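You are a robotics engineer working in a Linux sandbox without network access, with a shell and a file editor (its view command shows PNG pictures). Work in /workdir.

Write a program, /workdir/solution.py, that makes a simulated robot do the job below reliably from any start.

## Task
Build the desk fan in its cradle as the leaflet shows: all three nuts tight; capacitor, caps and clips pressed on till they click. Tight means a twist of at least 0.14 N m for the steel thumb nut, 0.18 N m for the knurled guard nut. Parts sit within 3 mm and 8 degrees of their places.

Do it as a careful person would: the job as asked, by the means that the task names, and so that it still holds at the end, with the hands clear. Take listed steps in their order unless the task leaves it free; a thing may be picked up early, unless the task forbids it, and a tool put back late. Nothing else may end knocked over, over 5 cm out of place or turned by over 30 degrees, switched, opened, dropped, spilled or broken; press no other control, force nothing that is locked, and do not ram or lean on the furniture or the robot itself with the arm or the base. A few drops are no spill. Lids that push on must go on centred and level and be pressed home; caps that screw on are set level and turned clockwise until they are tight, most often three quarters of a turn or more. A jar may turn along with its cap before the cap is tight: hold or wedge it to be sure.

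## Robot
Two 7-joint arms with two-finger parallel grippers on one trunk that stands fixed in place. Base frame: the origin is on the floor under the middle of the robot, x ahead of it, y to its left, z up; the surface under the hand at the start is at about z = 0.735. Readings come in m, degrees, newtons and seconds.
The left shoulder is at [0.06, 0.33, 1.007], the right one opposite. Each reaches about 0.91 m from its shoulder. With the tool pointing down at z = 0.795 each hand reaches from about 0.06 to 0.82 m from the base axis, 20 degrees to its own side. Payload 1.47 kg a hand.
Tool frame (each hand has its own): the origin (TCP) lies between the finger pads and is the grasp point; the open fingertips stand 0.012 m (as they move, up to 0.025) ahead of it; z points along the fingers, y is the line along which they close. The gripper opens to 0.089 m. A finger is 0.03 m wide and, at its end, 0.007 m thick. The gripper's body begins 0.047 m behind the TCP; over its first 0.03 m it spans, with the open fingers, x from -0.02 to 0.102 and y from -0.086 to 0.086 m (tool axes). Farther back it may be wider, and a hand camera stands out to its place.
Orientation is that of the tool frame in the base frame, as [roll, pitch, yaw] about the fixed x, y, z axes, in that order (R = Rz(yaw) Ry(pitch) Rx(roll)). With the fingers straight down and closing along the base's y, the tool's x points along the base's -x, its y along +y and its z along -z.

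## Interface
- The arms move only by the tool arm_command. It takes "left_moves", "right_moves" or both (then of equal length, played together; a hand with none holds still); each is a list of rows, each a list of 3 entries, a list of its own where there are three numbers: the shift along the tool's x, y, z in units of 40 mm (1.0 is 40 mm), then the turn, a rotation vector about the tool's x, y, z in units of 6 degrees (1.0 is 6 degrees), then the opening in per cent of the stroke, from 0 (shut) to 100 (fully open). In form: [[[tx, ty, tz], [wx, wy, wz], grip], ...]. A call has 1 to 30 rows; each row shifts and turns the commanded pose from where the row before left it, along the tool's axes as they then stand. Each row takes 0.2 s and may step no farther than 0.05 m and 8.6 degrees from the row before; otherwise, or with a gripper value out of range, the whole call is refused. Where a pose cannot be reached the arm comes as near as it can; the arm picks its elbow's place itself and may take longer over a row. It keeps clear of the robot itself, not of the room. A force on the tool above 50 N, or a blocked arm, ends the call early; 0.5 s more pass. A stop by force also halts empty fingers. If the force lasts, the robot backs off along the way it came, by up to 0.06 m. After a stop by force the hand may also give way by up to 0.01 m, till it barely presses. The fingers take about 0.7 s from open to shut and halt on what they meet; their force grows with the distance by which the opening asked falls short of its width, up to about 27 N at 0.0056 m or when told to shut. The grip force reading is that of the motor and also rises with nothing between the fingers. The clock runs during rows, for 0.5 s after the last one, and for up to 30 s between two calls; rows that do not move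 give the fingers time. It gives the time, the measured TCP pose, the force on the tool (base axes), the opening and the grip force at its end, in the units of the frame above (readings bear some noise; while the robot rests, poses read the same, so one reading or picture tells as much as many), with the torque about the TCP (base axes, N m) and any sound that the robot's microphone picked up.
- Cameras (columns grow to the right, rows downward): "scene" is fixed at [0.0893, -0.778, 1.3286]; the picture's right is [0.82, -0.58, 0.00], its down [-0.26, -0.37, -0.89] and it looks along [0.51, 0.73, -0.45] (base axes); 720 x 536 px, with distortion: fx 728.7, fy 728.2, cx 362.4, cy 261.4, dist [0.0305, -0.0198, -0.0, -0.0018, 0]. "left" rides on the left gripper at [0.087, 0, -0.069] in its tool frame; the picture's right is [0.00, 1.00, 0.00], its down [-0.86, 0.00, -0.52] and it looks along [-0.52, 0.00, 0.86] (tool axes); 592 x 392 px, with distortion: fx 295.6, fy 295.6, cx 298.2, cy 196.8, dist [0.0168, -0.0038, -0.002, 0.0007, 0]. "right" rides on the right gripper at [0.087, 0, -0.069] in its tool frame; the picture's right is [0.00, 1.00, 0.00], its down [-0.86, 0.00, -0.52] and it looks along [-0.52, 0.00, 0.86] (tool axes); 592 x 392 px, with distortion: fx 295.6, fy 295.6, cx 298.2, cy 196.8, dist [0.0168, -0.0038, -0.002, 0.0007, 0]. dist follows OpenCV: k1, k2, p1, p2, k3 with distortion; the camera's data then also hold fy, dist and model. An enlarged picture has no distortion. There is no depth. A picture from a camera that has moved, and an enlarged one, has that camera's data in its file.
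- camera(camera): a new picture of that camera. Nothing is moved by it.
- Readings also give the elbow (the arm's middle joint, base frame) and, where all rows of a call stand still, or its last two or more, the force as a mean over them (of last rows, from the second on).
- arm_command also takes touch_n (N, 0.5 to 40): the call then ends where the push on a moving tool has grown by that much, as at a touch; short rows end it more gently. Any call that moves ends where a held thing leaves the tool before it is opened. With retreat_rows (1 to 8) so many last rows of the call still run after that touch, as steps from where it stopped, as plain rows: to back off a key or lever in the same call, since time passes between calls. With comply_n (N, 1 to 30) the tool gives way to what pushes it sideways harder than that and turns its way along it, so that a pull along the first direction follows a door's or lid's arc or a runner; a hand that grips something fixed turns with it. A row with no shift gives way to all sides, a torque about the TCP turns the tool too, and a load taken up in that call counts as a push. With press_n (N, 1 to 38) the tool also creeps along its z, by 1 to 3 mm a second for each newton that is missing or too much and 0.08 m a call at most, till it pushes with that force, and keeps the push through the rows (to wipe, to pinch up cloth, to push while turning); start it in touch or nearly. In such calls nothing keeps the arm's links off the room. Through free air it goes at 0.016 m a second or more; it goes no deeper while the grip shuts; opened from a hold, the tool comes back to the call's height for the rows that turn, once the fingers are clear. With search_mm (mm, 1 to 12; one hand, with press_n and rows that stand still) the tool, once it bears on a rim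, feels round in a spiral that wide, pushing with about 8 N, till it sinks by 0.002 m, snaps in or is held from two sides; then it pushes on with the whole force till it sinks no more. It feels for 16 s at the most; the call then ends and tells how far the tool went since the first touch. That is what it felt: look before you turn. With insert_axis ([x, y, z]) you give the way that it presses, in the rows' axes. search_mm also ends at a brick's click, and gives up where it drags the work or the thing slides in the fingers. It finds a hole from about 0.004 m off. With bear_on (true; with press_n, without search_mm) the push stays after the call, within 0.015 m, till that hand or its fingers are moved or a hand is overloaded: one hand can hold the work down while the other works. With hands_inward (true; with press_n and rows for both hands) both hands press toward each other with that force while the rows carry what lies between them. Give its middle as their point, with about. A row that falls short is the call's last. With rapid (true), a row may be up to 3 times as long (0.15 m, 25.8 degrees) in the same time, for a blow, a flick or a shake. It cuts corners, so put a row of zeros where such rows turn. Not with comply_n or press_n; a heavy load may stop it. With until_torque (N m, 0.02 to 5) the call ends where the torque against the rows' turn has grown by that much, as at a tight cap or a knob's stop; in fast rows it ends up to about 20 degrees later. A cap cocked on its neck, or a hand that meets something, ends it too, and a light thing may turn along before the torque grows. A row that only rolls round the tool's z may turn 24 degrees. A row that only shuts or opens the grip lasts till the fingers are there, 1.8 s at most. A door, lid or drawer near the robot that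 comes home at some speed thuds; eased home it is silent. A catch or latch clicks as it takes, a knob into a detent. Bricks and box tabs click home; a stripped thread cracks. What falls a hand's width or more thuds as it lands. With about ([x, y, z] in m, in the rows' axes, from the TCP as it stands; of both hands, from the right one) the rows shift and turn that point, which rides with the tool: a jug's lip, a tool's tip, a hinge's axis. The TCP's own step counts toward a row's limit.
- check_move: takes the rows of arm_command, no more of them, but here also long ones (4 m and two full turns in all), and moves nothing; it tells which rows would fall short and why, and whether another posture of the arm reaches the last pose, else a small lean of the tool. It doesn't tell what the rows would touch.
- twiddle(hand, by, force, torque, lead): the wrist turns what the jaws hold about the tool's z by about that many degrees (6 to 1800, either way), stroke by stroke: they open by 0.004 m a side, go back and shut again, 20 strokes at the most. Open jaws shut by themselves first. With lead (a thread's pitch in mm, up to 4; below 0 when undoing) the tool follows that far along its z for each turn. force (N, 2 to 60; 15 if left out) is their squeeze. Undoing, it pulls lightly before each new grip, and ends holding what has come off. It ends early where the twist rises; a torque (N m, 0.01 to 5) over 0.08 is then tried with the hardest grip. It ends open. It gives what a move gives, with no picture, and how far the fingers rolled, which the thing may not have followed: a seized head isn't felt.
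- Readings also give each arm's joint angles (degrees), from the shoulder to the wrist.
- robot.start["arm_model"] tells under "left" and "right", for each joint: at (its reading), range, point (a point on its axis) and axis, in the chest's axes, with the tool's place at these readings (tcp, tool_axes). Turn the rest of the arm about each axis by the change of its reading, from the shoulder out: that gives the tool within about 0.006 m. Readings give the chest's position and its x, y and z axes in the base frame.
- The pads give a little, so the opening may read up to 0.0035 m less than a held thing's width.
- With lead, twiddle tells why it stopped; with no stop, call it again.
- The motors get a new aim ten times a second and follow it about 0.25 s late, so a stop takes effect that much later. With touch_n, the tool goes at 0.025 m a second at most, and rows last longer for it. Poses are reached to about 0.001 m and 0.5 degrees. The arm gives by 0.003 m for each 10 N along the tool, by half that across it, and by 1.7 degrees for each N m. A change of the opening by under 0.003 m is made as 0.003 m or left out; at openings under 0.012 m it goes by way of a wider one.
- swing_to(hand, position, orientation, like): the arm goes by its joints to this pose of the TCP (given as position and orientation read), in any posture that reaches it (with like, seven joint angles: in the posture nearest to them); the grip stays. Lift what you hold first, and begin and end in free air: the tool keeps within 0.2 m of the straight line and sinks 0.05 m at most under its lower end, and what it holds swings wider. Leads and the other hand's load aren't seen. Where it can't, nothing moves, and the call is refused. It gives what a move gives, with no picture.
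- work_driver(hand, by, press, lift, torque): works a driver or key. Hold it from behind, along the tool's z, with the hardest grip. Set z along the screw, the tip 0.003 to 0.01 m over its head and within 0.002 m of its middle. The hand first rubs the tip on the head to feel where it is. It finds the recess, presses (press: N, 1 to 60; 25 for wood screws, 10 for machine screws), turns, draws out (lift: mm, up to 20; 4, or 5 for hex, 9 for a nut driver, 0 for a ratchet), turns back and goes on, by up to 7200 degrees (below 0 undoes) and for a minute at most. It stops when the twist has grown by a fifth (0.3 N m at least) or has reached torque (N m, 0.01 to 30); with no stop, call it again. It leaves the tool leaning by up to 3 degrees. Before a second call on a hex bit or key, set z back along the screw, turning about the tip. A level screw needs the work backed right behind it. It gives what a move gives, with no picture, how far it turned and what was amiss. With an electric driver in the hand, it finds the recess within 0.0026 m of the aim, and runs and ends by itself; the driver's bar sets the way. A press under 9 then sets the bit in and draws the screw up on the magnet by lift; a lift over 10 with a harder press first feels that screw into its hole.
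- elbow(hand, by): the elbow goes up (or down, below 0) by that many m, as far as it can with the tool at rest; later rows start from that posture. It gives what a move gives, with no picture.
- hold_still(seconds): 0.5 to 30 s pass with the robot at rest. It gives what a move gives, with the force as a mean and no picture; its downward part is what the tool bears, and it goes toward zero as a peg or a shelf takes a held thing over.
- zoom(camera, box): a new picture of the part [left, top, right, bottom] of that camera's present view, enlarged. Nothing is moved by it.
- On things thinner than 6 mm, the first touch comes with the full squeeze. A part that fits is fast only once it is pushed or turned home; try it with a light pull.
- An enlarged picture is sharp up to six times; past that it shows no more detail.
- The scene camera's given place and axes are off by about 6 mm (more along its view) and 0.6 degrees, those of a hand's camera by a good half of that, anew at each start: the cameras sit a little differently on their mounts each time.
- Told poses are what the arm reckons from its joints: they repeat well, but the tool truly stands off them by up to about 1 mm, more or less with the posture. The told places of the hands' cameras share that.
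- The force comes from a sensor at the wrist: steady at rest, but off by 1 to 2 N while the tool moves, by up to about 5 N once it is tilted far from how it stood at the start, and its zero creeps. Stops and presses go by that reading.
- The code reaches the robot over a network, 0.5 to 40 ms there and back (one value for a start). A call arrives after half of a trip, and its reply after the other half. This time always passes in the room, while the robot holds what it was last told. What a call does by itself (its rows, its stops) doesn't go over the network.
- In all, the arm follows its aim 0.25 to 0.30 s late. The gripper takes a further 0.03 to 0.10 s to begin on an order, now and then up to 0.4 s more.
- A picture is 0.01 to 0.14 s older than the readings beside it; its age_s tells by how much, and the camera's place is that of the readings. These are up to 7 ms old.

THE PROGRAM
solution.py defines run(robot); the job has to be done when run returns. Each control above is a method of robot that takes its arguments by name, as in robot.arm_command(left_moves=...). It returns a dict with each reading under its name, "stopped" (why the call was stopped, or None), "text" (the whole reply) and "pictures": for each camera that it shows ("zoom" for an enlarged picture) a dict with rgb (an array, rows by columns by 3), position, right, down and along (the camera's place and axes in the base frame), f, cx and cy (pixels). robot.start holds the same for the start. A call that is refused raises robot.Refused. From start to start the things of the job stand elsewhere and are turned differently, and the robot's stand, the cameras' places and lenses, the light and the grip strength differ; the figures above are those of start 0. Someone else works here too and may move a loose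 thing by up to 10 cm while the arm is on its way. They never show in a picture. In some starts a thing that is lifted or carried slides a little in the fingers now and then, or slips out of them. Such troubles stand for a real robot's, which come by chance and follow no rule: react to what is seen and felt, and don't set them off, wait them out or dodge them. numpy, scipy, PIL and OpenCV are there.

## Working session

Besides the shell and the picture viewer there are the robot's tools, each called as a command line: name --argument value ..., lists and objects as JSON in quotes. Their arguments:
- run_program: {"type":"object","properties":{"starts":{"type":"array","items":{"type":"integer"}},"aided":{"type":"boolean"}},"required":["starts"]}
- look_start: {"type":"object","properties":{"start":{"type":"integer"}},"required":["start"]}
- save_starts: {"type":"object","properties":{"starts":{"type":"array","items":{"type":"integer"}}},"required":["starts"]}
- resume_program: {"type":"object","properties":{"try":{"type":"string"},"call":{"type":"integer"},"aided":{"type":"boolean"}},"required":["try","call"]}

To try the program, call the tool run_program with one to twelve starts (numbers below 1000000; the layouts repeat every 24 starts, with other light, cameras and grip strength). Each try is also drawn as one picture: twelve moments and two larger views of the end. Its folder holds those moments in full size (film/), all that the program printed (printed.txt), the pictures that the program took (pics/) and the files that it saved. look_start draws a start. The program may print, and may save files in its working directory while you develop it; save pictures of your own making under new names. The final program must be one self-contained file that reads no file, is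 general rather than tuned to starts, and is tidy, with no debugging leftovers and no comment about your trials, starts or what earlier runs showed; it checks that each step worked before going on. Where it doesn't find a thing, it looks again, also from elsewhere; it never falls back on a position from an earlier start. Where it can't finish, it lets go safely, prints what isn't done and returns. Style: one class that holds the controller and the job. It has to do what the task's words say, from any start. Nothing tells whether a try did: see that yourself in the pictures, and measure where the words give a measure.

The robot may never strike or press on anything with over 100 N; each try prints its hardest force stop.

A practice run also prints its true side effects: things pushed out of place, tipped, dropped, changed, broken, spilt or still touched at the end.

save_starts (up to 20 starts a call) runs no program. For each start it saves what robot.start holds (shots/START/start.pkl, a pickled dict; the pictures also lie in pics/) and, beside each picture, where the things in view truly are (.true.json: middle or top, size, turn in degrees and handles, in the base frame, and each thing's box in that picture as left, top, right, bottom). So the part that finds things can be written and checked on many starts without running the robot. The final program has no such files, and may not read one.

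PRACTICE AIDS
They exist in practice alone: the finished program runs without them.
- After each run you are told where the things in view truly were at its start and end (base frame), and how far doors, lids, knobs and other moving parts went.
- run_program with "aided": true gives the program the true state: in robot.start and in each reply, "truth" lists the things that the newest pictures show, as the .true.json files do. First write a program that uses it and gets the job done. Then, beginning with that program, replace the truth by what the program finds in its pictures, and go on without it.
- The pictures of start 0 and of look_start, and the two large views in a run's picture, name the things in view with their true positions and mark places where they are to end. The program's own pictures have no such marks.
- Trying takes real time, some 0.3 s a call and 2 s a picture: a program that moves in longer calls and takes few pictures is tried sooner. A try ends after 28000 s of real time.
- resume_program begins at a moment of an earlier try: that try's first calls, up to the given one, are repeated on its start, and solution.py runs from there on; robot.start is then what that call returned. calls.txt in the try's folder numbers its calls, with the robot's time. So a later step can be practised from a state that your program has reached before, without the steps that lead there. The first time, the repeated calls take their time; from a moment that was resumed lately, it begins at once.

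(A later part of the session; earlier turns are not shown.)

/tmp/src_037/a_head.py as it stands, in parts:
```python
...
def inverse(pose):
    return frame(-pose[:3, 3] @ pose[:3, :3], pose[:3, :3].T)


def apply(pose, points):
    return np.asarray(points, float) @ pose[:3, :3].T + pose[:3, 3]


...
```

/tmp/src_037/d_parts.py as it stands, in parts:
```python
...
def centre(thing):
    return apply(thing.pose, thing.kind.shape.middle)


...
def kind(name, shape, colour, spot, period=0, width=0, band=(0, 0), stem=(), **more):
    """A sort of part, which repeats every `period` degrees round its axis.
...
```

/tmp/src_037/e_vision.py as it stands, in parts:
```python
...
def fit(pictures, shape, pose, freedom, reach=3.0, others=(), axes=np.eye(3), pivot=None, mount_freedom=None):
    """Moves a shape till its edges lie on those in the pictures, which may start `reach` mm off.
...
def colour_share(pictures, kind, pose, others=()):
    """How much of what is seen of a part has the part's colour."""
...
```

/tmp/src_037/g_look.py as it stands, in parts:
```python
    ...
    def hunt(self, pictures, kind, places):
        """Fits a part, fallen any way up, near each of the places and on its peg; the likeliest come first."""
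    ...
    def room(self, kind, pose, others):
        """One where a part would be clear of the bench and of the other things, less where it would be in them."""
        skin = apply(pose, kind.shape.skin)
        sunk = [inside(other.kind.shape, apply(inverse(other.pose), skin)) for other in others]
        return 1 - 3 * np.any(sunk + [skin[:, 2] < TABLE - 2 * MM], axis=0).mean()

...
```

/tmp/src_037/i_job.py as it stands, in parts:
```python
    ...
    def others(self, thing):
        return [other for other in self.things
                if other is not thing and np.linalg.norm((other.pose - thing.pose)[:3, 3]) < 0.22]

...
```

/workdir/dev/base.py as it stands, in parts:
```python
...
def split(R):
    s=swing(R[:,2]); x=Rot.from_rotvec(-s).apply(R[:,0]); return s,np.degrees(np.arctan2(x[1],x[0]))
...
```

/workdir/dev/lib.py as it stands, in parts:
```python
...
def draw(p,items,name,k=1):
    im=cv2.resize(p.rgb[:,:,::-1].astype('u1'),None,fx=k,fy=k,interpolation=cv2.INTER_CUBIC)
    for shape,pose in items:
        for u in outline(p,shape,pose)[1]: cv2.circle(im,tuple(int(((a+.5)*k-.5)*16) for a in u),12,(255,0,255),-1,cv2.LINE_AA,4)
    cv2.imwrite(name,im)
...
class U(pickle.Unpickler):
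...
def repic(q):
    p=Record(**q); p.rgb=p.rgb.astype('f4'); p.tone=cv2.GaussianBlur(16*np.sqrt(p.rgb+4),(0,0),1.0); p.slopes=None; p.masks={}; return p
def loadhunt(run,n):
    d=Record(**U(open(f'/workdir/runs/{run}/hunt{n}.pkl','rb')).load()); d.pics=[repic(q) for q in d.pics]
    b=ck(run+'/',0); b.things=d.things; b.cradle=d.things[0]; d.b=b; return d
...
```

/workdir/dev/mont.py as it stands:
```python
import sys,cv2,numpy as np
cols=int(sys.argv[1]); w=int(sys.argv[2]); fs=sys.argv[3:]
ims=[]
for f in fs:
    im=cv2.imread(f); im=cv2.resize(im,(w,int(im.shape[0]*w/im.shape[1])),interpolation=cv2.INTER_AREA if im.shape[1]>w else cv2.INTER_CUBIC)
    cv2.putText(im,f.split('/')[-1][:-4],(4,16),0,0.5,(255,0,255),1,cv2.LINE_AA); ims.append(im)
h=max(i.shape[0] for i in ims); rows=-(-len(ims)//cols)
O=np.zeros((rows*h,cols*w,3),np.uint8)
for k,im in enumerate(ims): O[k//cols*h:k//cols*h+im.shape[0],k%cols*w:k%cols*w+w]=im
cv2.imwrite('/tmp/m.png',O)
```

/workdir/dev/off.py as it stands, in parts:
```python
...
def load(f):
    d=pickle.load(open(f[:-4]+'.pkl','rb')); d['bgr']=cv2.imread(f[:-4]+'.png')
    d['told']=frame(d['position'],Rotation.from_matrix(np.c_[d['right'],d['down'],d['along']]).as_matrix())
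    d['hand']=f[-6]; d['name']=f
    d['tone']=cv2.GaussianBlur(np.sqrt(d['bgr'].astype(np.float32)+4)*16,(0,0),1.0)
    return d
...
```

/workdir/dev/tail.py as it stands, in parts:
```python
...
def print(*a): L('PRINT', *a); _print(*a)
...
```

```bash
cd /workdir; sed -n '/#276 arm_c/p' runs/037_start83/log.txt; grep -n -E "hunt|RETRIEVE|PRINT| take |plan_relay" runs/037_start83/log.txt | cut -c1-200; ls runs/037_start83 | head -100 | tr '\n' ' '; python3 dev/mont.py 3 500 runs/037_start83/f03[89].jpg runs/037_start83/f04[01].jpg
```

```text
    #276 arm_c r 2 {'press_n': 8, 'search_mm': 3} t 613.50 [586.3 -57.1 787.5] F [-0.9, -0.8, 1.9] T 0.00 az 30 j3 3 w 13.60 27.90 stopped in row 2 (right hand): SANK {'the right tool went since the first touch': [-0.0037, -0.0016, -0.0069]}
70:  plan_relay 2s rotor (array([310., 140.]), 90)
71: take rotor [ 639.4 -213.   751.7] ('right', 4.3, 48, -4, -10.0, 'open', 43, 'az', 92, 180)
74:  fit5 take rotor sup 0.32 col 1.00 d [-0.5  0.6  0. ] [ 0.   0.  -0.1] at [-96.7 -47.1  16.7] slant 90.00
77:  fit6 take rotor sup 0.29 col 1.00 d [ 0.6 -0.   0.1] [ 0.   0.  -0.1] at [-96.7 -47.9  16.9] slant 90.00
89:  plan_relay 5s capacitor (array([ 370., -140.]), 0)
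90: take capacitor [ 350.1 -213.7  742.9] ('right', 7.5, -48, -4, 1.5, 'open', 44, 'az', 143, 0)
94:  fit10 take capacitor sup 0.07 col 0.00 d [-1.   3.  -0.1] [-0.   0.   1.9] at [-162.   230.2    7.7] slant 90.00
95:PRINT Setback: the capacitor is not where it was.
106:  hunt1 capacitor 5 30s 0.56 [-212.  312.    9.] s90
116:  hunt2 capacitor 5 11s 0.45 [-212.  312.    9.] s90
117:  hunt3 capacitor 5 6s 0.45 [-212.  312.    9.] s90
118:  RETRIEVE capacitor (array([-212.,  312.,    9.]), 90, 0.45) TRUE {}
119:  plan_relay 46s capacitor (array([ 370., -127.]), 90)
120: take capacitor [ 278.3 -268.6  744.3] ('right', 7.0, -48, -4, -4.0, 'open', 44, 'az', -35, 90)
125:  fit11 take capacitor sup 0.60 col 1.00 d [-0.1  1.1 -0.5] [ 0.  -0.  -0.1] at [-218.8  301.2    8.9] slant 90.00
128:  fit12 take capacitor sup 0.56 col 1.00 d [-1.   0.2  0.3] [0. 0. 0.] at [-218.5  302.2    9.1] slant 90.00
139:  plan_relay 4s capacitor (array([ 370., -140.]), 0)
140: take capacitor [ 370.  -140.4  742.9] ('right', 7.6, -48, -4, 1.5, 'open', 44, 'az', -90, 0)
145:  fit16 take capacitor sup 0.65 col 1.00 d [0.2 2.  0.2] [-0. -0. -0.] at [-69.2 219.6   8.1] slant 90.00
148:  fit17 take capacitor sup 0.57 col 1.00 d [-0.2  1.   0.7] [ 0.   0.  -0.2] at [-68.2 219.7   8.7] slant 90.00
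160:PRINT Setback: the capacitor did not stay as it was set down.
171:  hunt4 capacitor 5 27s 0.56 [-83. 226.  14.] s0; 0.23 [-54.  55.  25.] s88
182:  hunt5 capacitor 5 12s 0.47 [-83. 227.  14.] s0
183:  hunt6 capacitor 5 7s 0.47 [-83. 227.  14.] s0
184:  RETRIEVE capacitor (array([-83., 227.,  14.]), 0, 0.47) TRUE {}
185:  plan_relay 0s guard nut (array([370., 240.]), 0)
186: take guard nut [631.1  34.3 740.6] ('left', 1.9, 0, 0, 2.0, 'open', 46, 'az', -90, -15)
192:  fit21 take guard nut sup 0.46 col 1.00 d [-0.4  0.1  0.2] [ 0. -0.  0.] at [ 90.2 -41.1   0.2] slant 0.00
195:  fit22 take guard nut sup 0.45 col 0.45 d [0.1 0.1 0.3] [0. 0. 0.] at [ 90.3 -41.2   0.5] slant 0.00
206:  plan_relay 0s spinner cap (array([ 370., -240.]), 0)
207: take spinner cap [681.8 -39.  742.3] ('right', 2.0, 0, 0, 3.0, 'open', 32, 'az', 30, 15)
213:  fit26 take spinner cap sup 0.41 col 1.00 d [ 1.1 -2.2  0.2] [ 0. -0. -0.] at [ 14.6 -93.1   0.1] slant 0.00
216:  fit27 take spinner cap sup 0.51 col 1.00 d [0.1 0.1 0.3] [0. 0. 0.] at [ 14.6 -93.2   0.4] slant 0.00
227:  plan_relay 1s guard clip (array([ 390., -320.]), 0)
228: take guard clip [ 552.5 -136.8  742.9] ('right', 3.4, 0, -8, 4.0, 'open', 24, 'az', 90, 0)
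232:  fit31 take guard clip sup 0.35 col 1.00 d [ 0.9 -0.4  0.1] [-0.  0. -0.] at [-81.3  36.4   0.1] slant 0.00
235:  fit32 take guard clip sup 0.43 col 1.00 d [-0.  -0.   0.1] [-0.  0. -0.] at [-81.4  36.5   0.2] slant 0.00
246: take bronze bush [ 496.8 -290.4  741. ] ('right', 4.6, 0, 0, 7.3, 'open', 24, 'az', 0, 30)
248:  fit36 take bronze bush sup 0.59 col 1.00 d [-1.1  0.4 -0. ] [0. 0. 0.] at [-234.1   94.3   -0.1] slant 0.00
251:  fit37 take bronze bush sup 0.56 col 1.00 d [-0.3  0.2 -0. ] [0. 0. 0.] at [-233.9   94.6   -0.1] slant 0.00
267:PRINT Setback: the bronze bush is not seen on its seat.
278:  hunt7 bronze bush 5 6s 0.31 [-0. -0. 26.] s2; 0.21 [ 64. -35.  22.] s90; 0.18 [64. 19. 23.] s90
289:  hunt8 bronze bush 5 4s 0.25 [ 1. -0. 26.] s3; 0.14 [-31.  15.  23.] s90; 0.11 [-35.   4.  23.] s90
290:  hunt9 bronze bush 5 2s 0.26 [-0.  1. 31.] s31
302:  hunt10 bronze bush 5 2s 0.00 [-37. 378.   2.] s60
303:  hunt11 bronze bush 5 1s 0.04 [-42. 373.   7.] s90; 0.04 [-29. 365.   7.] s90
313:  hunt12 bronze bush 5 4s 0.15 [ 64. -40.  23.] s90; -0.04 [ 61. -45.  12.] s20
314:  hunt13 bronze bush 5 1s 0.15 [ 64. -40.  23.] s90; -0.11 [ 62. -43.  11.] s24
336:  hunt14 bronze bush 16 3s 0.50 [ 358. -259.   10.] s91; 0.49 [ 358. -257.   25.] s91; 0.39 [ 345. -256.   19.] s75
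348:  hunt15 bronze bush 3 2s 0.39 [ 358. -259.    7.] s90; 0.30 [ 343. -251.    7.] s90; 0.29 [ 366. -245.    7.] s90
349:  hunt16 bronze bush 3 1s 0.53 [ 364. -258.    9.] s88; 0.10 [ 354. -269.    7.] s90
350:  RETRIEVE bronze bush (array([ 364., -258.,    9.]), 88, 0.53) TRUE {}
351:  plan_relay 1s bronze bush None
352:  plan_relay 9s bronze bush (array([505.8, 115.8]), 90)
353:  plan_relay 0s rear guard None
354:  plan_relay 11s bronze bush (array([505.8, 115.8]), 90)
355:  plan_relay 2s guard clip (array([510., 120.]), 0)
356: take guard clip [624.  126.8 743. ] ('left', 1.3, 0, 0, 4.0, 'open', 24, 'az', -15, -30)
360:  fit42 take guard clip sup 0.40 col 1.00 d [ 2.  -1.6  0. ] [ 0. -0. -0.] at [180.9 -36.6   0.1] slant 0.00
363:  fit43 take guard clip sup 0.43 col 0.53 d [-0.3  0.3  0.1] [0. 0. 0.] at [181.2 -36.3   0.1] slant 0.00
374:  plan_relay 1s bronze bush None
375:  plan_relay 6s bronze bush (array([650., 154.]), 90)
376:  plan_relay 0s rear guard None
377:  plan_relay 6s bronze bush (array([650., 154.]), 90)
378:  plan_relay 0s propeller (array([530., 240.]), 0)
379: take propeller [519.  237.2 744.2] ('left', 2.4, 0, 0, 12.8, 'open', 38, 'az', -11, 0)
383:  fit47 take propeller sup 0.54 col 1.00 d [-0.1  0.   0.8] [ 0.  0. -0.] at [293.1  70.4   1. ] slant 0.00
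386:  fit48 take propeller sup 0.48 col 1.00 d [0.3 0.1 0.1] [ 0.  0. -0.] at [293.2  70.1   1.2] slant 0.00
397:  plan_relay 1s bronze bush None
398:  plan_relay 10s bronze bush (array([650., 154.]), 90)
399:  plan_relay 0s rear guard None
400:  plan_relay 7s bronze bush (array([650., 154.]), 90)
401:  plan_relay 0s propeller (array([530., 240.]), 0)
402: take propeller [529.3 239.8 744.9] ('left', 2.5, 0, 0, 12.8, 'open', 38, 'az', 15, 15)
404:  fit52 take propeller sup 0.53 col 1.00 d [ 0.5 -0.2  0.3] [-0.  0.  0.] at [295.4  59.6   1.2] slant 0.00
407:  fit53 take propeller sup 0.47 col 0.42 d [-0.1 -0.1  0.3] [0. 0. 0.] at [295.4  59.7   1.6] slant 0.00
418:  plan_relay 1s bronze bush None
419:  plan_relay 7s bronze bush (array([650., 154.]), 90)
420:  plan_relay 0s rear guard None
421:  plan_relay 5s bronze bush (array([650., 154.]), 90)
422:  plan_relay 0s propeller (array([530., 240.]), 0)
423: take propeller [530.7 239.3 744.8] ('left', 2.5, 0, 0, 12.8, 'open', 38, 'az', -45, -45)
425:  fit57 take propeller sup 0.55 col 1.00 d [-0.1  0.4  0.5] [0. 0. 0.] at [295.6  58.7   1.3] slant 0.00
428:  fit58 take propeller sup 0.50 col 0.79 d [ 0.2 -0.2  0.4] [0.  0.  0.1] at [295.4  58.5   1.6] slant 0.00
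439:  plan_relay 1s bronze bush None
440:  plan_relay 7s bronze bush (array([650., 154.]), 90)
441:  plan_relay 0s rear guard None
442:  plan_relay 6s bronze bush (array([650., 154.]), 90)
443:  plan_relay 0s propeller (array([530., 240.]), 0)
444: take propeller [530.  240.5 744.9] ('left', 2.6, 0, 0, 12.8, 'open', 38, 'az', 45, 45)
446:  fit62 take propeller sup 0.56 col 1.00 d [ 0.1 -0.4  0.4] [-0.  0. -0.] at [296.   59.3   1.3] slant 0.00
449:  fit63 take propeller sup 0.47 col 0.16 d [0.1 0.  0.2] [-0.   0.   0.1] at [296.1  59.2   1.6] slant 0.00
460:PRINT Setback: there is no way to take the bronze bush to its seat.
462:  plan_relay 1s bronze bush None
463:  plan_relay 6s bronze bush (array([650., 154.]), 90)
464:  plan_relay 0s rear guard None
465:  plan_relay 6s bronze bush (array([650., 154.]), 90)
466:  plan_relay 0s propeller (array([530., 240.]), 0)
467: take propeller [530.7 239.5 744.8] ('left', 2.7, 0, 0, 12.8, 'open', 38, 'az', -75, 45)
469:  fit67 take propeller sup 0.54 col 1.00 d [0.3 0.3 0.6] [ 0.  0. -0.] at [295.7  58.3   1.4] slant 0.00
472:  fit68 take propeller sup 0.47 col 0.42 d [ 0.1 -0.4  0.2] [ 0. -0.  0.] at [295.3  58.2   1.5] slant 0.00
483:  plan_relay 1s bronze bush None
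484:  plan_relay 7s bronze bush (array([650., 154.]), 90)
485:  plan_relay 0s rear guard None
486:  plan_relay 6s bronze bush (array([650., 154.]), 90)
487:  plan_relay 0s propeller (array([530., 240.]), 0)
488: take propeller [529.5 239.6 744.8] ('left', 2.7, 0, 0, 12.8, 'open', 38, 'az', 75, -45)
493:  fit72 take propeller sup 0.57 col 1.00 d [0.3 0.1 0.3] [-0. -0. -0.] at [295.6  59.5   1.1] slant 0.00
496:  fit73 take propeller sup 0.48 col 0.05 d [ 0.  -0.1  0.2] [ 0.  -0.   0.1] at [295.5  59.4   1.3] slant 0.00
507:  plan_relay 1s bronze bush None
508:  plan_relay 7s bronze bush (array([650., 154.]), 90)
509:  plan_relay 0s rear guard None
510:  plan_relay 7s bronze bush (array([650., 154.]), 90)
511:  plan_relay 0s propeller (array([530., 240.]), 0)
512: take propeller [530.2 240.3 745. ] ('left', 2.8, 0, 0, 12.8, 'open', 38, 'az', -105, 15)
516:  fit77 take propeller sup 0.53 col 1.00 d [-0.1  0.1  0.4] [ 0. -0. -0.] at [296.3  59.2   1.3] slant 0.00
519:  fit78 take propeller sup 0.42 col 0.00 d [ 0.3 -0.1  0.1] [ 0.  -0.  -0.1] at [296.2  58.9   1.4] slant 0.00
530:  plan_relay 1s bronze bush None
531:  plan_relay 6s bronze bush (array([650., 154.]), 90)
532:  plan_relay 0s rear guard None
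533:  plan_relay 7s bronze bush (array([650., 154.]), 90)
534:  plan_relay 0s propeller (array([530., 240.]), 0)
535: take propeller [530.1 239.9 744.9] ('left', 2.9, 0, 0, 12.8, 'open', 38, 'az', 105, -15)
537:  fit82 take propeller sup 0.57 col 1.00 d [0.3 0.1 0.3] [-0. -0. -0.] at [295.9  58.8   1.2] slant 0.00
540:  fit83 take propeller sup 0.45 col 0.95 d [ 0.  0. -0.] [-0.  -0.  -0.1] at [295.9  58.8   1.2] slant 0.00
551:  plan_relay 1s bronze bush None
552:  plan_relay 7s bronze bush (array([650., 154.]), 90)
553:  plan_relay 0s rear guard None
554:  plan_relay 5s bronze bush (array([650., 154.]), 90)
555:  plan_relay 0s propeller (array([530., 240.]), 0)
556: take propeller [530.  239.4 744.8] ('left', 3.0, 0, 0, 12.8, 'open', 38, 'az', -135, -15)
558:  fit87 take propeller sup 0.54 col 1.00 d [ 0.7 -0.1  0.4] [ 0.  -0.  -0.1] at [295.2  58.6   1.3] slant 0.00
561:  fit88 take propeller sup 0.44 col 0.11 d [-0.2 -0.2 -0.1] [ 0.  -0.  -0.1] at [295.   58.8   1.2] slant 0.00
572:PRINT Setback: there is no way to take the bronze bush to its seat.
574:  plan_relay 0s bronze bush None
575:  plan_relay 7s bronze bush (array([650., 154.]), 90)
576:  plan_relay 0s rear guard None
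577:  plan_relay 6s bronze bush (array([650., 154.]), 90)
578:  plan_relay 0s propeller (array([530., 240.]), 0)
579: take propeller [529.5 240.2 744.9] ('left', 3.3, 0, 0, 12.8, 'open', 38, 'az', 135, 15)
581:  fit92 take propeller sup 0.54 col 1.00 d [ 0.4 -0.6  0.4] [-0. -0. -0.] at [295.6  59.3   1.2] slant 0.00
584:  fit93 take propeller sup 0.44 col 1.00 d [-0.2  0.3  0.2] [-0.  -0.  -0.2] at [295.8  59.5   1.4] slant 0.00
595:  plan_relay 1s bronze bush None
596:  plan_relay 10s bronze bush (array([650., 154.]), 90)
597:  plan_relay 0s rear guard None
598:  plan_relay 7s bronze bush (array([650., 154.]), 90)
599:  plan_relay 0s propeller (array([530., 240.]), 0)
600: take propeller [530.6 240.1 744.8] ('left', 3.1, 0, 4, 12.8, 'open', 38, 'az', -15, -15)
602:  fit97 take propeller sup 0.56 col 1.00 d [0.2 0.  0.4] [0. 0. 0.] at [296.   58.5   1.2] slant 0.00
605:  fit98 take propeller sup 0.50 col 1.00 d [ 0.2 -0.   0.2] [ 0.  0. -0.] at [296.   58.3   1.4] slant 0.00
616:  plan_relay 1s bronze bush None
617:  plan_relay 7s bronze bush (array([650., 154.]), 90)
618:  plan_relay 0s rear guard None
619:  plan_relay 6s bronze bush (array([650., 154.]), 90)
620:  plan_relay 0s propeller (array([530., 240.]), 0)
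621: take propeller [530.  239.2 744.7] ('left', 3.4, 0, 0, 12.8, 'open', 38, 'az', -165, -45)
623:  fit102 take propeller sup 0.53 col 1.00 d [ 0.4 -0.1  0.5] [ 0.  -0.  -0.1] at [294.9  58.9   1.2] slant 0.00
626:  fit103 take propeller sup 0.48 col 0.16 d [-0.2  0.1  0.2] [ 0.  -0.   0.1] at [295.   59.1   1.4] slant 0.00
637:  plan_relay 1s bronze bush None
638:  plan_relay 7s bronze bush (array([650., 154.]), 90)
639:  plan_relay 0s rear guard None
640:  plan_relay 5s bronze bush (array([650., 154.]), 90)
641:  plan_relay 0s propeller (array([530., 240.]), 0)
642: take propeller [529.7 240.5 744.9] ('left', 6.5, 0, 0, 12.8, 'open', 38, 'az', 15, 15)
644:  fit107 take propeller sup 0.52 col 1.00 d [ 0.2 -0.1  0.3] [-0.  0.  0.] at [296.3  59.4   1.3] slant 0.00
647:  fit108 take propeller sup 0.46 col 0.26 d [ 0.1 -0.2  0.3] [0. 0. 0.] at [296.1  59.3   1.5] slant 0.00
658:  plan_relay 0s bronze bush None
659:  plan_relay 4s bronze bush (array([650., 154.]), 90)
660:  plan_relay 0s rear guard None
661:  plan_relay 4s bronze bush (array([650., 154.]), 90)
662:  plan_relay 0s propeller (array([530., 240.]), 0)
663: take propeller [529.8 240.3 744.9] ('left', 6.5, 0, 0, 12.8, 'open', 38, 'az', -45, -45)
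665:  fit112 take propeller sup 0.55 col 1.00 d [0.4 0.1 0.5] [0. 0. 0.] at [296.3  59.2   1.3] slant 0.00
668:  fit113 take propeller sup 0.51 col 0.79 d [-0.1 -0.3  0.1] [0.  0.  0.1] at [296.   59.2   1.4] slant 0.00
679:PRINT Setback: there is no way to take the bronze bush to its seat.
681:  plan_relay 1s bronze bush None
682:  plan_relay 9s bronze bush (array([650., 154.]), 90)
683:  plan_relay 0s rear guard None
684:  plan_relay 7s bronze bush (array([650., 154.]), 90)
685:  plan_relay 0s propeller (array([530., 240.]), 0)
686: take propeller [530.1 240.6 744.8] ('left', 6.6, 0, 0, 12.8, 'open', 38, 'az', 45, 45)
688:  fit117 take propeller sup 0.55 col 1.00 d [ 0.2 -0.1  0.4] [-0.  0. -0.] at [296.4  59.    1.2] slant 0.00
691:  fit118 take propeller sup 0.47 col 0.16 d [ 0.  -0.1  0.2] [-0.   0.   0.1] at [296.3  59.    1.4] slant 0.00
702:  plan_relay 1s bronze bush None
703:  plan_relay 7s bronze bush (array([650., 154.]), 90)
704:  plan_relay 0s rear guard None
705:  plan_relay 5s bronze bush (array([650., 154.]), 90)
706:  plan_relay 0s propeller (array([530., 240.]), 0)
707: take propeller [529.7 239.5 744.8] ('left', 6.7, 0, 0, 12.8, 'open', 38, 'az', -75, 45)
709:  fit122 take propeller sup 0.54 col 1.00 d [0.2 0.5 0.6] [ 0.   0.  -0.1] at [295.9  59.4   1.4] slant 0.00
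712:  fit123 take propeller sup 0.47 col 0.79 d [ 0.2 -0.6 -0. ] [ 0.  -0.   0.1] at [295.3  59.2   1.4] slant 0.00
723:  plan_relay 1s bronze bush None
724:  plan_relay 6s bronze bush (array([650., 154.]), 90)
725:  plan_relay 0s rear guard None
726:  plan_relay 5s bronze bush (array([650., 154.]), 90)
727:  plan_relay 0s propeller (array([530., 240.]), 0)
728: take propeller [529.9 240.3 744.8] ('left', 6.7, 0, 0, 12.8, 'open', 38, 'az', 75, -45)
730:  fit127 take propeller sup 0.57 col 1.00 d [0.4 0.2 0.5] [-0. -0.  0.] at [296.4  59.    1.3] slant 0.00
733:  fit128 take propeller sup 0.47 col 0.00 d [-0.  -0.1  0.1] [-0.  -0.   0.1] at [296.3  59.1   1.4] slant 0.00
744:  plan_relay 1s bronze bush None
745:  plan_relay 6s bronze bush (array([650., 154.]), 90)
746:  plan_relay 0s rear guard None
747:  plan_relay 6s bronze bush (array([650., 154.]), 90)
748:  plan_relay 0s propeller (array([530., 240.]), 0)
749: take propeller [530.1 240.3 744.9] ('left', 6.8, 0, 0, 12.8, 'open', 38, 'az', -105, 15)
751:  fit132 take propeller sup 0.53 col 1.00 d [0.1 0.2 0.5] [ 0.  -0.  -0.1] at [296.4  59.1   1.5] slant 0.00
754:  fit133 take propeller sup 0.42 col 0.00 d [-0.2 -0.2 -0.1] [ 0.  -0.  -0.1] at [296.2  59.4   1.3] slant 0.00
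765:  plan_relay 1s bronze bush None
766:  plan_relay 8s bronze bush (array([650., 154.]), 90)
767:  plan_relay 0s rear guard None
768:  plan_relay 6s bronze bush (array([650., 154.]), 90)
769:  plan_relay 0s propeller (array([530., 240.]), 0)
770: take propeller [529.5 239.6 744.8] ('left', 6.9, 0, 0, 12.8, 'open', 38, 'az', 105, -15)
772:  fit137 take propeller sup 0.56 col 1.00 d [ 0.3 -0.2  0.4] [-0.  0. -0.] at [295.3  59.5   1.2] slant 0.00
775:  fit138 take propeller sup 0.45 col 0.58 d [-0.   0.1  0.2] [-0.  -0.  -0.2] at [295.4  59.5   1.4] slant 0.00
786:PRINT Setback: there is no way to take the bronze bush to its seat.
788:  plan_relay 1s bronze bush None
789:  plan_relay 9s bronze bush (array([650., 154.]), 90)
790:  plan_relay 0s rear guard None
791:  plan_relay 4s bronze bush (array([650., 154.]), 90)
792:  plan_relay 0s propeller (array([530., 240.]), 0)
793: take propeller [529.8 239.  744.8] ('left', 7.0, 0, 0, 12.8, 'open', 38, 'az', -135, -15)
795:  fit142 take propeller sup 0.55 col 1.00 d [ 0.5 -0.3  0.4] [ 0.  -0.  -0.1] at [294.7  59.    1.2] slant 0.00
798:  fit143 take propeller sup 0.45 col 0.37 d [-0.  -0.2  0.2] [ 0.  -0.  -0.1] at [294.5  59.    1.3] slant 0.00
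809:  plan_relay 1s bronze bush None
810:  plan_relay 6s bronze bush (array([650., 154.]), 90)
811:  plan_relay 0s rear guard None
812:  plan_relay 6s bronze bush (array([650., 154.]), 90)
813:  plan_relay 0s propeller (array([530., 240.]), 0)
814: take propeller [530.2 240.2 744.9] ('left', 7.1, 0, 4, 12.8, 'open', 38, 'az', -15, -15)
816:  fit147 take propeller sup 0.55 col 1.00 d [0.3 0.  0.3] [0. 0. 0.] at [296.1  58.8   1.2] slant 0.00
819:  fit148 take propeller sup 0.50 col 1.00 d [ 0.  -0.   0.4] [ 0.  0. -0.] at [296.1  58.8   1.6] slant 0.00
830:  plan_relay 1s bronze bush None
831:  plan_relay 11s bronze bush (array([650., 154.]), 90)
832:  plan_relay 0s rear guard None
833:  plan_relay 8s bronze bush (array([650., 154.]), 90)
834:  plan_relay 0s propeller (array([530., 240.]), 0)
835: take propeller [530.7 239.6 744.8] ('left', 7.3, 0, 0, 12.8, 'open', 38, 'az', 135, 15)
837:  fit152 take propeller sup 0.55 col 1.00 d [ 0.2 -0.1  0.5] [-0. -0. -0.] at [295.4  58.4   1.2] slant 0.00
840:  fit153 take propeller sup 0.42 col 0.95 d [-0.1  0.1  0.2] [-0.  -0.  -0.1] at [295.6  58.5   1.4] slant 0.00
851:  plan_relay 1s bronze bush None
852:  plan_relay 7s bronze bush (array([650., 154.]), 90)
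853:  plan_relay 0s rear guard None
854:  plan_relay 5s bronze bush (array([650., 154.]), 90)
855:  plan_relay 0s propeller (array([530., 240.]), 0)
856: take propeller [529.1 240.  744.9] ('left', 7.4, 0, 0, 12.8, 'open', 38, 'az', -165, -45)
858:  fit157 take propeller sup 0.54 col 1.00 d [ 0.7 -0.   0.4] [ 0. -0. -0.] at [295.9  59.5   1.3] slant 0.00
861:  fit158 take propeller sup 0.48 col 0.37 d [-0.2 -0.   0. ] [ 0.  -0.   0.1] at [295.9  59.7   1.3] slant 0.00
872:  plan_relay 1s bronze bush None
873:  plan_relay 7s bronze bush (array([650., 154.]), 90)
874:  plan_relay 0s rear guard None
875:  plan_relay 5s bronze bush (array([650., 154.]), 90)
876:  plan_relay 0s propeller (array([530., 240.]), 0)
877: take propeller [530.7 239.5 744.8] ('left', 8.4, 0, -12, 12.8, 'open', 38, 'az', -15, -15)
879:  fit162 take propeller sup 0.56 col 1.00 d [ 0.2 -0.4  0.5] [ 0.  0. -0.] at [295.   58.5   1.3] slant 0.00
882:  fit163 take propeller sup 0.48 col 0.89 d [-0.1  0.2 -0. ] [ 0.   0.  -0.2] at [295.2  58.6   1.3] slant 0.00
893:PRINT Setback: there is no way to take the bronze bush to its seat.
894:PRINT Stopped: the bronze bush could not be fitted. Not fitted: bronze bush, oil wick ring, stator, rotor, thrust collar, spacer sleeve, spacer sleeve, end bell, thumb nut, thumb nut, capacitor, r
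calls.txt ck_0.pkl f001.jpg f001.pkl f002.jpg f002.pkl f003.jpg f003.pkl f004.jpg f004.pkl f005.jpg f005.pkl f006.jpg f006.pkl f007.jpg f007.pkl f008.jpg f008.pkl f009.jpg f009.pkl f010.jpg f010.pkl f011.jpg f011.pkl f012.jpg f012.pkl f013.jpg f013.pkl f014.jpg f014.pkl f015.jpg f015.pkl f016.jpg f016.pkl f017.jpg f017.pkl f018.jpg f018.pkl f019.jpg f019.pkl f020.jpg f020.pkl f021.jpg f021.pkl f022.jpg f022.pkl f023.jpg f023.pkl f024.jpg f024.pkl f025.jpg f025.pkl f026.jpg f026.pkl f027.jpg f027.pkl f028.jpg f028.pkl f029.jpg f029.pkl f030.jpg f030.pkl f031.jpg f031.pkl f032.jpg f032.pkl f033.jpg f033.pkl f034.jpg f034.pkl f035.jpg f035.pkl f036.jpg f036.pkl f037.jpg f037.pkl f038.jpg f038.pkl f039.jpg f039.pkl f040.jpg f040.pkl f041.jpg f041.pkl f042.jpg f042.pkl f043.jpg f043.pkl f044.jpg f044.pkl f045.jpg f045.pkl f046.jpg f046.pkl f047.jpg f047.pkl f048.jpg f048.pkl f049.jpg f049.pkl 
```

View /tmp/m.png

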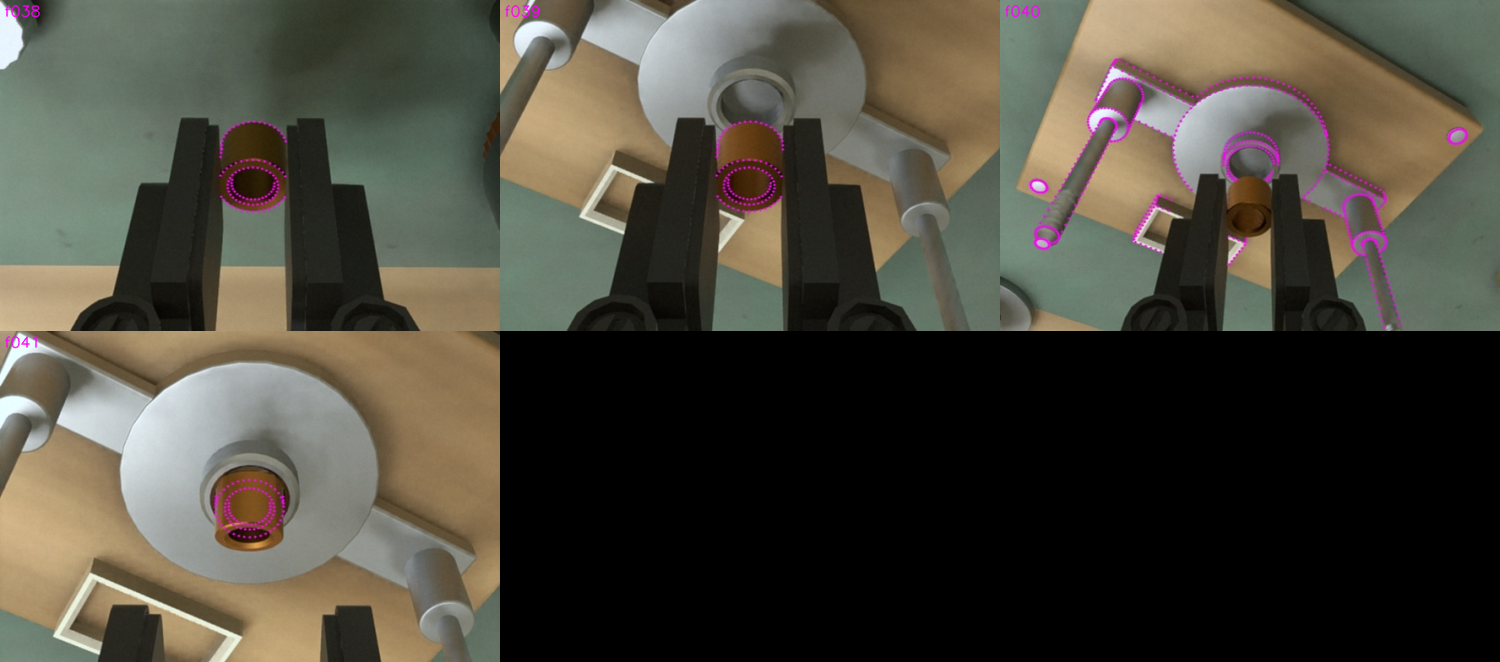

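```bash
cd /workdir; cat src/b_shape.py; cat > /tmp/h.py <<'E'
exec(open('/workdir/dev/lib.py').read())
fs=[]
for n in (16,9):
    d=loadhunt('033_start77' if 0 else '037_start83',n); t=d.out[0]
    for k,p in enumerate(d.pics[:3]):
        draw(p,[(t.kind.shape,t.pose)],f'/tmp/h{n}_{k}.jpg'); fs.append(f'/tmp/h{n}_{k}.jpg')
    o=d.b.others(t); s=fit(d.pics,t.kind.shape,t.pose,[1,1,1,3,3,3],1,o)[1]
    print(n,t.score,s,d.b.room(t.kind,t.pose,o),colour_share(d.pics,t.kind,t.pose,o),[round(fit([p],t.kind.shape,t.pose,[.01]*6,.5,o)[1],2) for p in d.pics])
E
OMP_NUM_THREADS=1 python3 /tmp/h.py; python3 dev/mont.py 3 500 /tmp/h16_?.jpg /tmp/h9_?.jpg
```

```text
# ---------------------------------------------------------------- solid models

def circle(radius, z, spacing=3.0, at=(0, 0), least=8):
    angle = np.linspace(0, 2 * np.pi, int(least + 2 * np.pi * radius / spacing), endpoint=False)
    return np.c_[at[0] + radius * np.cos(angle), at[1] + radius * np.sin(angle), np.full(len(angle), z)]


def shell(outline, at=(0, 0)):
    """Points on the surface that a (radius, height) outline sweeps."""
    return np.vstack([circle(*place, at=at) for a, b in zip(outline, outline[1:])
                      for place in np.linspace(a, b, int(2 + np.linalg.norm(np.subtract(a, b)) / 4))])


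def lathe(outline, bore=0.0, bevel=0.0, at=(0, 0)):
    """A turned piece from its (radius, height) outline, with a bore bevelled at both ends."""
    low, high = outline[0][1], outline[-1][1]
    rims = list(outline)
    if bore:
        rims += [(bore, high - bevel), (bore, low + bevel)]
        rims += [(bore + bevel, high), (bore + bevel, low)] if bevel else []
    points = np.vstack([circle(*rim, at=at, least=24) for rim in rims])
    tangents = np.cross(UP, points - [*at, 0])
    walls, tubes = [], []
    for (r0, z0), (r1, z1) in zip(outline, outline[1:]):
        if z1 > z0:
            tubes.append((*at, bore, min(r0, r1), z0, z1))
        if z1 - z0 > 2.9 and r0 == r1:
            walls += [(*at, r0, z) for z in np.linspace(z0, z1, int(5.3 + (z1 - z0) / 2.5))[1:-1]]
    return dict(points=points, tangents=tangents / np.linalg.norm(tangents, axis=1, keepdims=True),
                walls=walls, tubes=tubes, skin=shell([(bore, low), *outline, (bore, high)], at))


def hoop(radius, z, at=(0, 0)):
    """A round edge that hides nothing."""
    points = circle(radius, z, at=at, least=24)
    return dict(points=points, tangents=np.cross(UP, points - [*at, 0]) / radius)


def lines(ends):
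    """Straight edges that hide nothing."""
    points, tangents = [], []
    for start, end in ends:
        step = np.subtract(end, start)
        count = int(2.1 + np.linalg.norm(step) / 2.5)
        points.append(start + np.outer((np.arange(count) + 0.5) / count, step))
        tangents.append(np.tile(step / np.linalg.norm(step), (count, 1)))
    return dict(points=np.vstack(points), tangents=np.vstack(tangents))


def rectangle(x0, x1, y0, y1, z):
    corners = [(x0, y0, z), (x1, y0, z), (x1, y1, z), (x0, y1, z)]
    return [(corners[k], corners[k - 1]) for k in range(4)]


def crate(x0, x1, y0, y1, z0, z1, spacing=4.0):
    """Points on the faces of a box."""
    steps = [np.linspace(a, b, int(2 + (b - a) / spacing)) for a, b in ((x0, x1), (y0, y1), (z0, z1))]
    grid = np.stack(np.meshgrid(*steps), -1).reshape(-1, 3)
    return grid[np.any((grid == (x0, y0, z0)) | (grid == (x1, y1, z1)), axis=1)]


def block(x0, x1, y0, y1, z0, z1):
    low, high = (rectangle(x0, x1, y0, y1, z) for z in (z0, z1))
    return dict(lines(low + high + [(a[0], b[0]) for a, b in zip(low, high)]),
                boxes=[(x0, y0, z0, x1, y1, z1)], skin=crate(x0, x1, y0, y1, z0, z1))


def both_ways(x0, x1, *rest):
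    return block(x0, x1, *rest), block(-x1, -x0, *rest)


def solid(*pieces):
    """Joins pieces into one shape in m, without the edges that lie buried in another piece."""
    shape = Record()
    for key, width in (("points", 3), ("tangents", 3), ("walls", 4), ("tubes", 6), ("boxes", 6), ("skin", 3)):
        rows = np.vstack([np.reshape(piece.get(key, []), (-1, width)) for piece in pieces])
        setattr(shape, key, rows if key == "tangents" else rows * MM)
    keep = []
    for piece in (piece for piece in pieces if "points" in piece):
        height = piece["points"][:, 2]
        points = piece["points"] + np.outer(np.sign((height.min() + height.max()) / 2 - height), 0.05 * UP)
        buried = np.zeros(len(points), bool)
        for other in (other for other in pieces if other is not piece):
            for x, y, bore, radius, z0, z1 in other.get("tubes", []):
                out = np.hypot(points[:, 0] - x, points[:, 1] - y)
                buried |= (out > bore + 0.1) & (out < radius - 0.1) & (points[:, 2] > z0) & (points[:, 2] < z1)
            for box in other.get("boxes", []):
                buried |= np.all((points > box[:3]) & (points < box[3:]), axis=1)
        keep.append(~buried)
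    keep = np.concatenate(keep)
    shape.points, shape.tangents = shape.points[keep], shape.tangents[keep]
    shape.middle = np.array([0, 0, shape.skin[:, 2].max() / 2])
    shape.radius = np.linalg.norm(shape.skin - shape.middle, axis=1).max()
    return shape


def hidden(shape, points, eye, shrink=0.15 * MM):
    """Which points the shape hides from the eye, all in the shape's own frame."""
    ray = eye - points
    ray[np.abs(ray) < 1e-9] = 1e-9
    covered = np.zeros(len(points), bool)
    if len(shape.tubes):
        x, y, bore, radius, z0, z1 = shape.tubes.T
        cuts = [(z - points[:, 2:]) / ray[:, 2:] for z in (z0 + shrink, z1 - shrink)]
        enter, leave = np.maximum(np.minimum(*cuts), 0), np.minimum(np.maximum(*cuts), 1)
        px, py, rx, ry = points[:, :1] - x, points[:, 1:2] - y, ray[:, :1], ray[:, 1:2]
        nearest = np.clip(-(px * rx + py * ry) / (rx ** 2 + ry ** 2), enter, leave)
        near, first, last = ((px + t * rx) ** 2 + (py + t * ry) ** 2 for t in (nearest, enter, leave))
        covered |= np.any((leave > enter) & (near < (radius - shrink) ** 2)
                          & (np.maximum(first, last) > (bore + shrink * (bore > 0)) ** 2), axis=1)
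    enter, leave = 0.0, 1.0
    for axis in range(3):
        cuts = [(side - points[:, axis, None]) / ray[:, axis, None]
                for side in (shape.boxes[:, axis] + shrink, shape.boxes[:, axis + 3] - shrink)]
        enter, leave = np.maximum(enter, np.minimum(*cuts)), np.minimum(leave, np.maximum(*cuts))
    return covered | np.any(enter < leave, axis=1)


def inside(shape, points):
    """Which points lie well inside a shape."""
    return hidden(shape, points, points + 1e-6, shrink=MM)


def edges(shape, eye, thin=1):
    """The edge points that the eye sees and their directions, with the flanks of round pieces."""
    points, tangents = [shape.points], [shape.tangents]
    x, y, radius, z = shape.walls.T
    towards = np.arctan2(eye[1] - y, eye[0] - x)
    spread = np.arccos(np.minimum(radius / np.maximum(np.hypot(eye[0] - x, eye[1] - y), 1e-9), 1))
    for angle in (towards + spread, towards - spread):
        points.append(np.c_[x + radius * np.cos(angle), y + radius * np.sin(angle), z])
        tangents.append(np.tile(UP, (len(z), 1)))
    points, tangents = np.vstack(points)[::thin], np.vstack(tangents)[::thin]
    seen = ~hidden(shape, points, eye)
    return points[seen], tangents[seen]


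16 0.5258519568529364 0.46589892295178803 1.0 0.9166666666666666 [np.float64(0.18), np.float64(0.63), np.float64(0.15)]
9 0.26091726644934427 0.6165255555500753 0.42553191489361697 1.0 [np.float64(0.62), np.float64(0.58), np.float64(0.51), np.float64(0.55), np.float64(0.63)]
```

View /tmp/m.png

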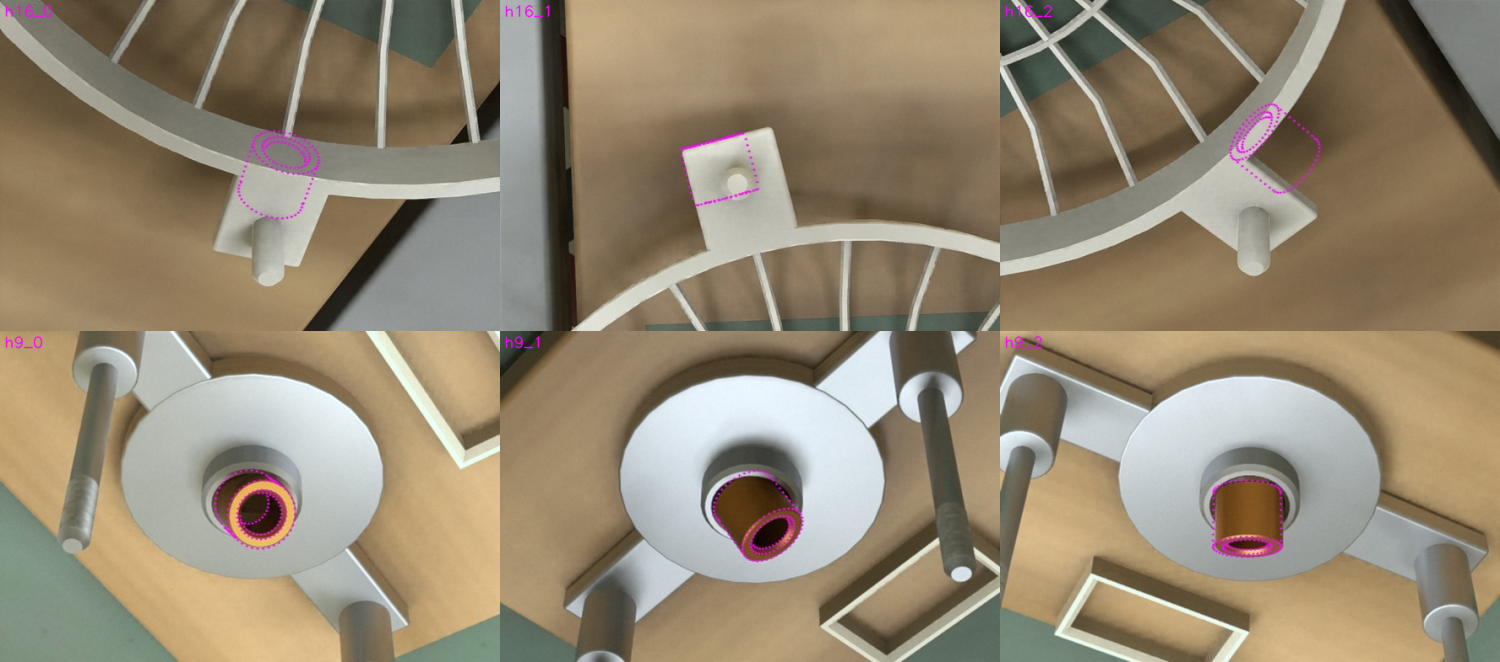

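```bash
cd /workdir; for s in 82 83 87; do grep -B13 "did not stay" runs/037_start$s/log.txt | grep -E "fit|SLID|TOUCH|touch_n': 3" | cut -c1-170; grep -A40 "did not stay" runs/037_start$s/log.txt | grep RETR; done; grep -c "did not stay" runs/03[123]_*/log.txt | grep -v ":0"
```

```text
  fit6 take capacitor sup 0.57 col 0.50 d [-0.4  1.   0. ] [0.  0.  0.2] at [116.5  55.7   7.9] slant 90.00
  fit7 weigh_up capacitor sup 0.38 col 1.00 d [-0.1  0.4 -0. ] [-0.  -0.4  0.1] at [117.   55.3  28. ] slant 90.44
  SLID capacitor True 0.44 [ 0.2 -0.2 14.1 -0.  19.5 -0.5] 4s
  fit8 weigh_up capacitor sup 0.52 col 1.00 d [-0.  -0.2  0.2] [-0.   0.4  0.1] at [-34.2 269.5  25.1] slant 0.43
    #97 arm_c l 5 {'touch_n': 3} t 202.10 [343.5 -42.4 780.8] F [-0.1, -0.3, -0.1] T 0.03 az 0 j3 17 w 34.10 24.90  
  fit9 relay capacitor sup 0.11 col 0.33 d [-0.4 -1.   0. ] [ 0.  -0.  -0.5] at [-35.4 269.7   0. ] slant 0.00
  RETRIEVE capacitor (array([-42., 278.,  14.]), 0, 0.51) TRUE {}
  fit17 take capacitor sup 0.57 col 1.00 d [-0.2  1.   0.7] [ 0.   0.  -0.2] at [-68.2 219.7   8.7] slant 90.00
  fit18 weigh_up capacitor sup 0.59 col 1.00 d [-0.2 -0.  -0. ] [-0.  -0.7  0. ] at [-67.9 219.8  29.5] slant 90.70
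  fit19 weigh_up capacitor sup 0.38 col 0.00 d [ 0.5 -0.   0.6] [ 0.   1.9 -0. ] at [-83.4 218.9  13.9] slant 1.71
  SLID capacitor True 0.70 [-2.3 -0.1  6.4  0.   4.9 -0.1] 2s
    #172 arm_c r 3 {'touch_n': 3} t 392.00 [ 347.9 -140.3  771.4] F [-0.4, 0.2, 0.9] T -0.09 az 0 j3 -62 w 34.00 27.90  
  fit20 relay capacitor sup 0.23 col 0.38 d [ 0.4  1.3 -0. ] [-0.  -0.   2.4] at [-82.6 219.8  -0. ] slant 0.00
  RETRIEVE capacitor (array([-83., 227.,  14.]), 0, 0.47) TRUE {}
  fit11 take capacitor sup 0.60 col 1.00 d [-0.2  0.9  0.6] [0.  0.  0.1] at [-80.1 229.3   8.5] slant 90.00
  fit12 weigh_up capacitor sup 0.63 col 1.00 d [-0.1 -0.3  0.1] [ 0.  -0.4 -0.1] at [-79.7 229.7  28.3] slant 90.36
  fit13 weigh_up capacitor sup 0.43 col 0.33 d [ 0.1 -0.1  0.3] [ 0.  -0.7 -0.1] at [-93.8 230.6  14.9] slant 1.00
  SLID capacitor True 0.70 [ 0.1  0.   9.4  0.  12.8 -0.3] 4s
    #111 arm_c l 2 {'touch_n': 3} t 240.60 [389.2  -2.1 776.6] F [0.4, -0.2, 0.3] T 0.04 az 0 j3 31 w 34.00 28.10  
  fit14 relay capacitor sup 0.16 col 0.96 d [ 0.4  1.9 -0. ] [-0.  0.  0.] at [-92.6 229.7  -0. ] slant 0.00
  RETRIEVE capacitor (array([-92., 238.,  14.]), 0, 0.51) TRUE {}
runs/031_start61/log.txt:1
runs/033_start72/log.txt:1
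```

```bash
cd /workdir; cat > /tmp/h.py <<'E'
exec(open('/workdir/dev/lib.py').read())
import re,os
for f in sorted(glob.glob('runs/0[23]*/hunt*.pkl')):
    run=f.split('/')[1]; n=int(re.findall(r'hunt(\d+)',f)[0])
    try: d=Record(**U(open(f,'rb')).load())
    except Exception as e: continue
    if not d.out or d.out[0].score<0.33 or len(d.pics)>5: continue
    t=d.out[0]; P=[repic(q) for q in d.pics]; o=[x for x in d.things if np.linalg.norm((x.pose-t.pose)[:3,3])<0.22]
    s=sorted([fit([p],t.kind.shape,t.pose,[.01]*6,.36,o)[1] for p in P])[::-1]; al=fit(P,t.kind.shape,t.pose,[.01]*6,.36,o)[1]
    if len(s)>1 and s[1]<0.9*al: print(run,n,t.kind.name,round(t.score,2),round(al,2),np.round(s,2),(apply(inverse(d.things[0].pose),centre(t))*1000).round())
    else: print('.',end='')
E
OMP_NUM_THREADS=1 timeout 500 python3 /tmp/h.py
```

```text
....022_start11 26 capacitor 0.35 0.34 [0.32 0.3  0.   0.   0.  ] [372. -59.  32.]
022_start11 3 capacitor 0.45 0.45 [0.45 0.   0.   0.   0.  ] [-400.   60.   15.]
..022_start12 1 bronze bush 0.36 0.36 [0.4  0.27 0.14 0.   0.  ] [-63.  59.   9.]
.022_start12 13 bronze bush 0.49 0.46 [0.49 0.37 0.27 0.01 0.  ] [-67.  34.   9.]
.022_start12 16 thumb nut 0.5 0.5 [0.5 0.  0.  0.  0. ] [389. 213.  11.]
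............022_start12 7 thumb nut 0.51 0.51 [0.51 0.   0.   0.   0.  ] [389. 213.  11.]
..............023_start27 11 bronze bush 0.53 0.49 [0.65 0.36 0.36] [  34. -135.    6.]
.023_start27 13 bronze bush 0.56 0.52 [0.67 0.41 0.39] [  28. -135.    6.]
.023_start27 15 bronze bush 0.5 0.46 [0.57 0.41 0.34] [ -35. -120.    6.]
.023_start27 17 bronze bush 0.55 0.51 [0.65 0.39 0.39] [ -32. -123.    6.]
.023_start27 19 bronze bush 0.56 0.53 [0.66 0.42 0.39] [ -35. -124.    6.]
..023_start27 21 bronze bush 0.54 0.5 [0.66 0.4  0.36] [ -42. -125.    6.]
................................023_start27 9 bronze bush 0.56 0.51 [0.66 0.4  0.39] [  32. -132.    6.]
.................................................................023_start36 17 wooden stand 0.45 0.47 [0.47 0.38 0.   0.   0.  ] [-25. -86. 135.]
.023_start36 19 wooden stand 0.35 0.51 [0.51 0.   0.  ] [-27. -59.  29.]
..........023_start36 38 wooden stand 0.37 0.37 [0.44 0.33 0.31] [-135. -165.    9.]
.................................025_start37 3 wooden stand 0.55 0.29 [0.56 0.1  0.06 0.03 0.  ] [-82. -56. 150.]
.025_start37 9 badge cap 0.43 0.33 [0.49 0.21 0.17 0.16 0.  ] [-52.   7. 151.]
............................027_start54 12 thumb nut 0.47 0.48 [0.59 0.41 0.38 0.   0.  ] [-142. -213.   26.]
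.....027_start54 25 thumb nut 0.46 0.48 [0.58 0.4  0.39 0.   0.  ] [-142. -212.   26.]
...027_start54 3 thumb nut 0.6 0.59 [0.59 0.   0.   0.   0.  ] [ -9. -27. 144.]
.027_start54 39 thumb nut 0.45 0.46 [0.54 0.39 0.37 0.   0.  ] [-142. -213.   26.]
..........................................031_start50 6 capacitor 0.52 0.48 [0.5  0.43 0.38] [ 125. -159.    8.]
.031_start50 8 capacitor 0.5 0.46 [0.49 0.4  0.39] [ 125. -159.    8.]
......................................................032_start72 2 capacitor 0.49 0.45 [0.44 0.4  0.4  0.39 0.36] [-40. -69.   8.]
................................................................037_start83 15 bronze bush 0.39 0.34 [0.57 0.14 0.01] [ 358. -259.    7.]
037_start83 16 bronze bush 0.53 0.46 [0.63 0.18 0.15] [ 364. -258.    9.]
......................................
```

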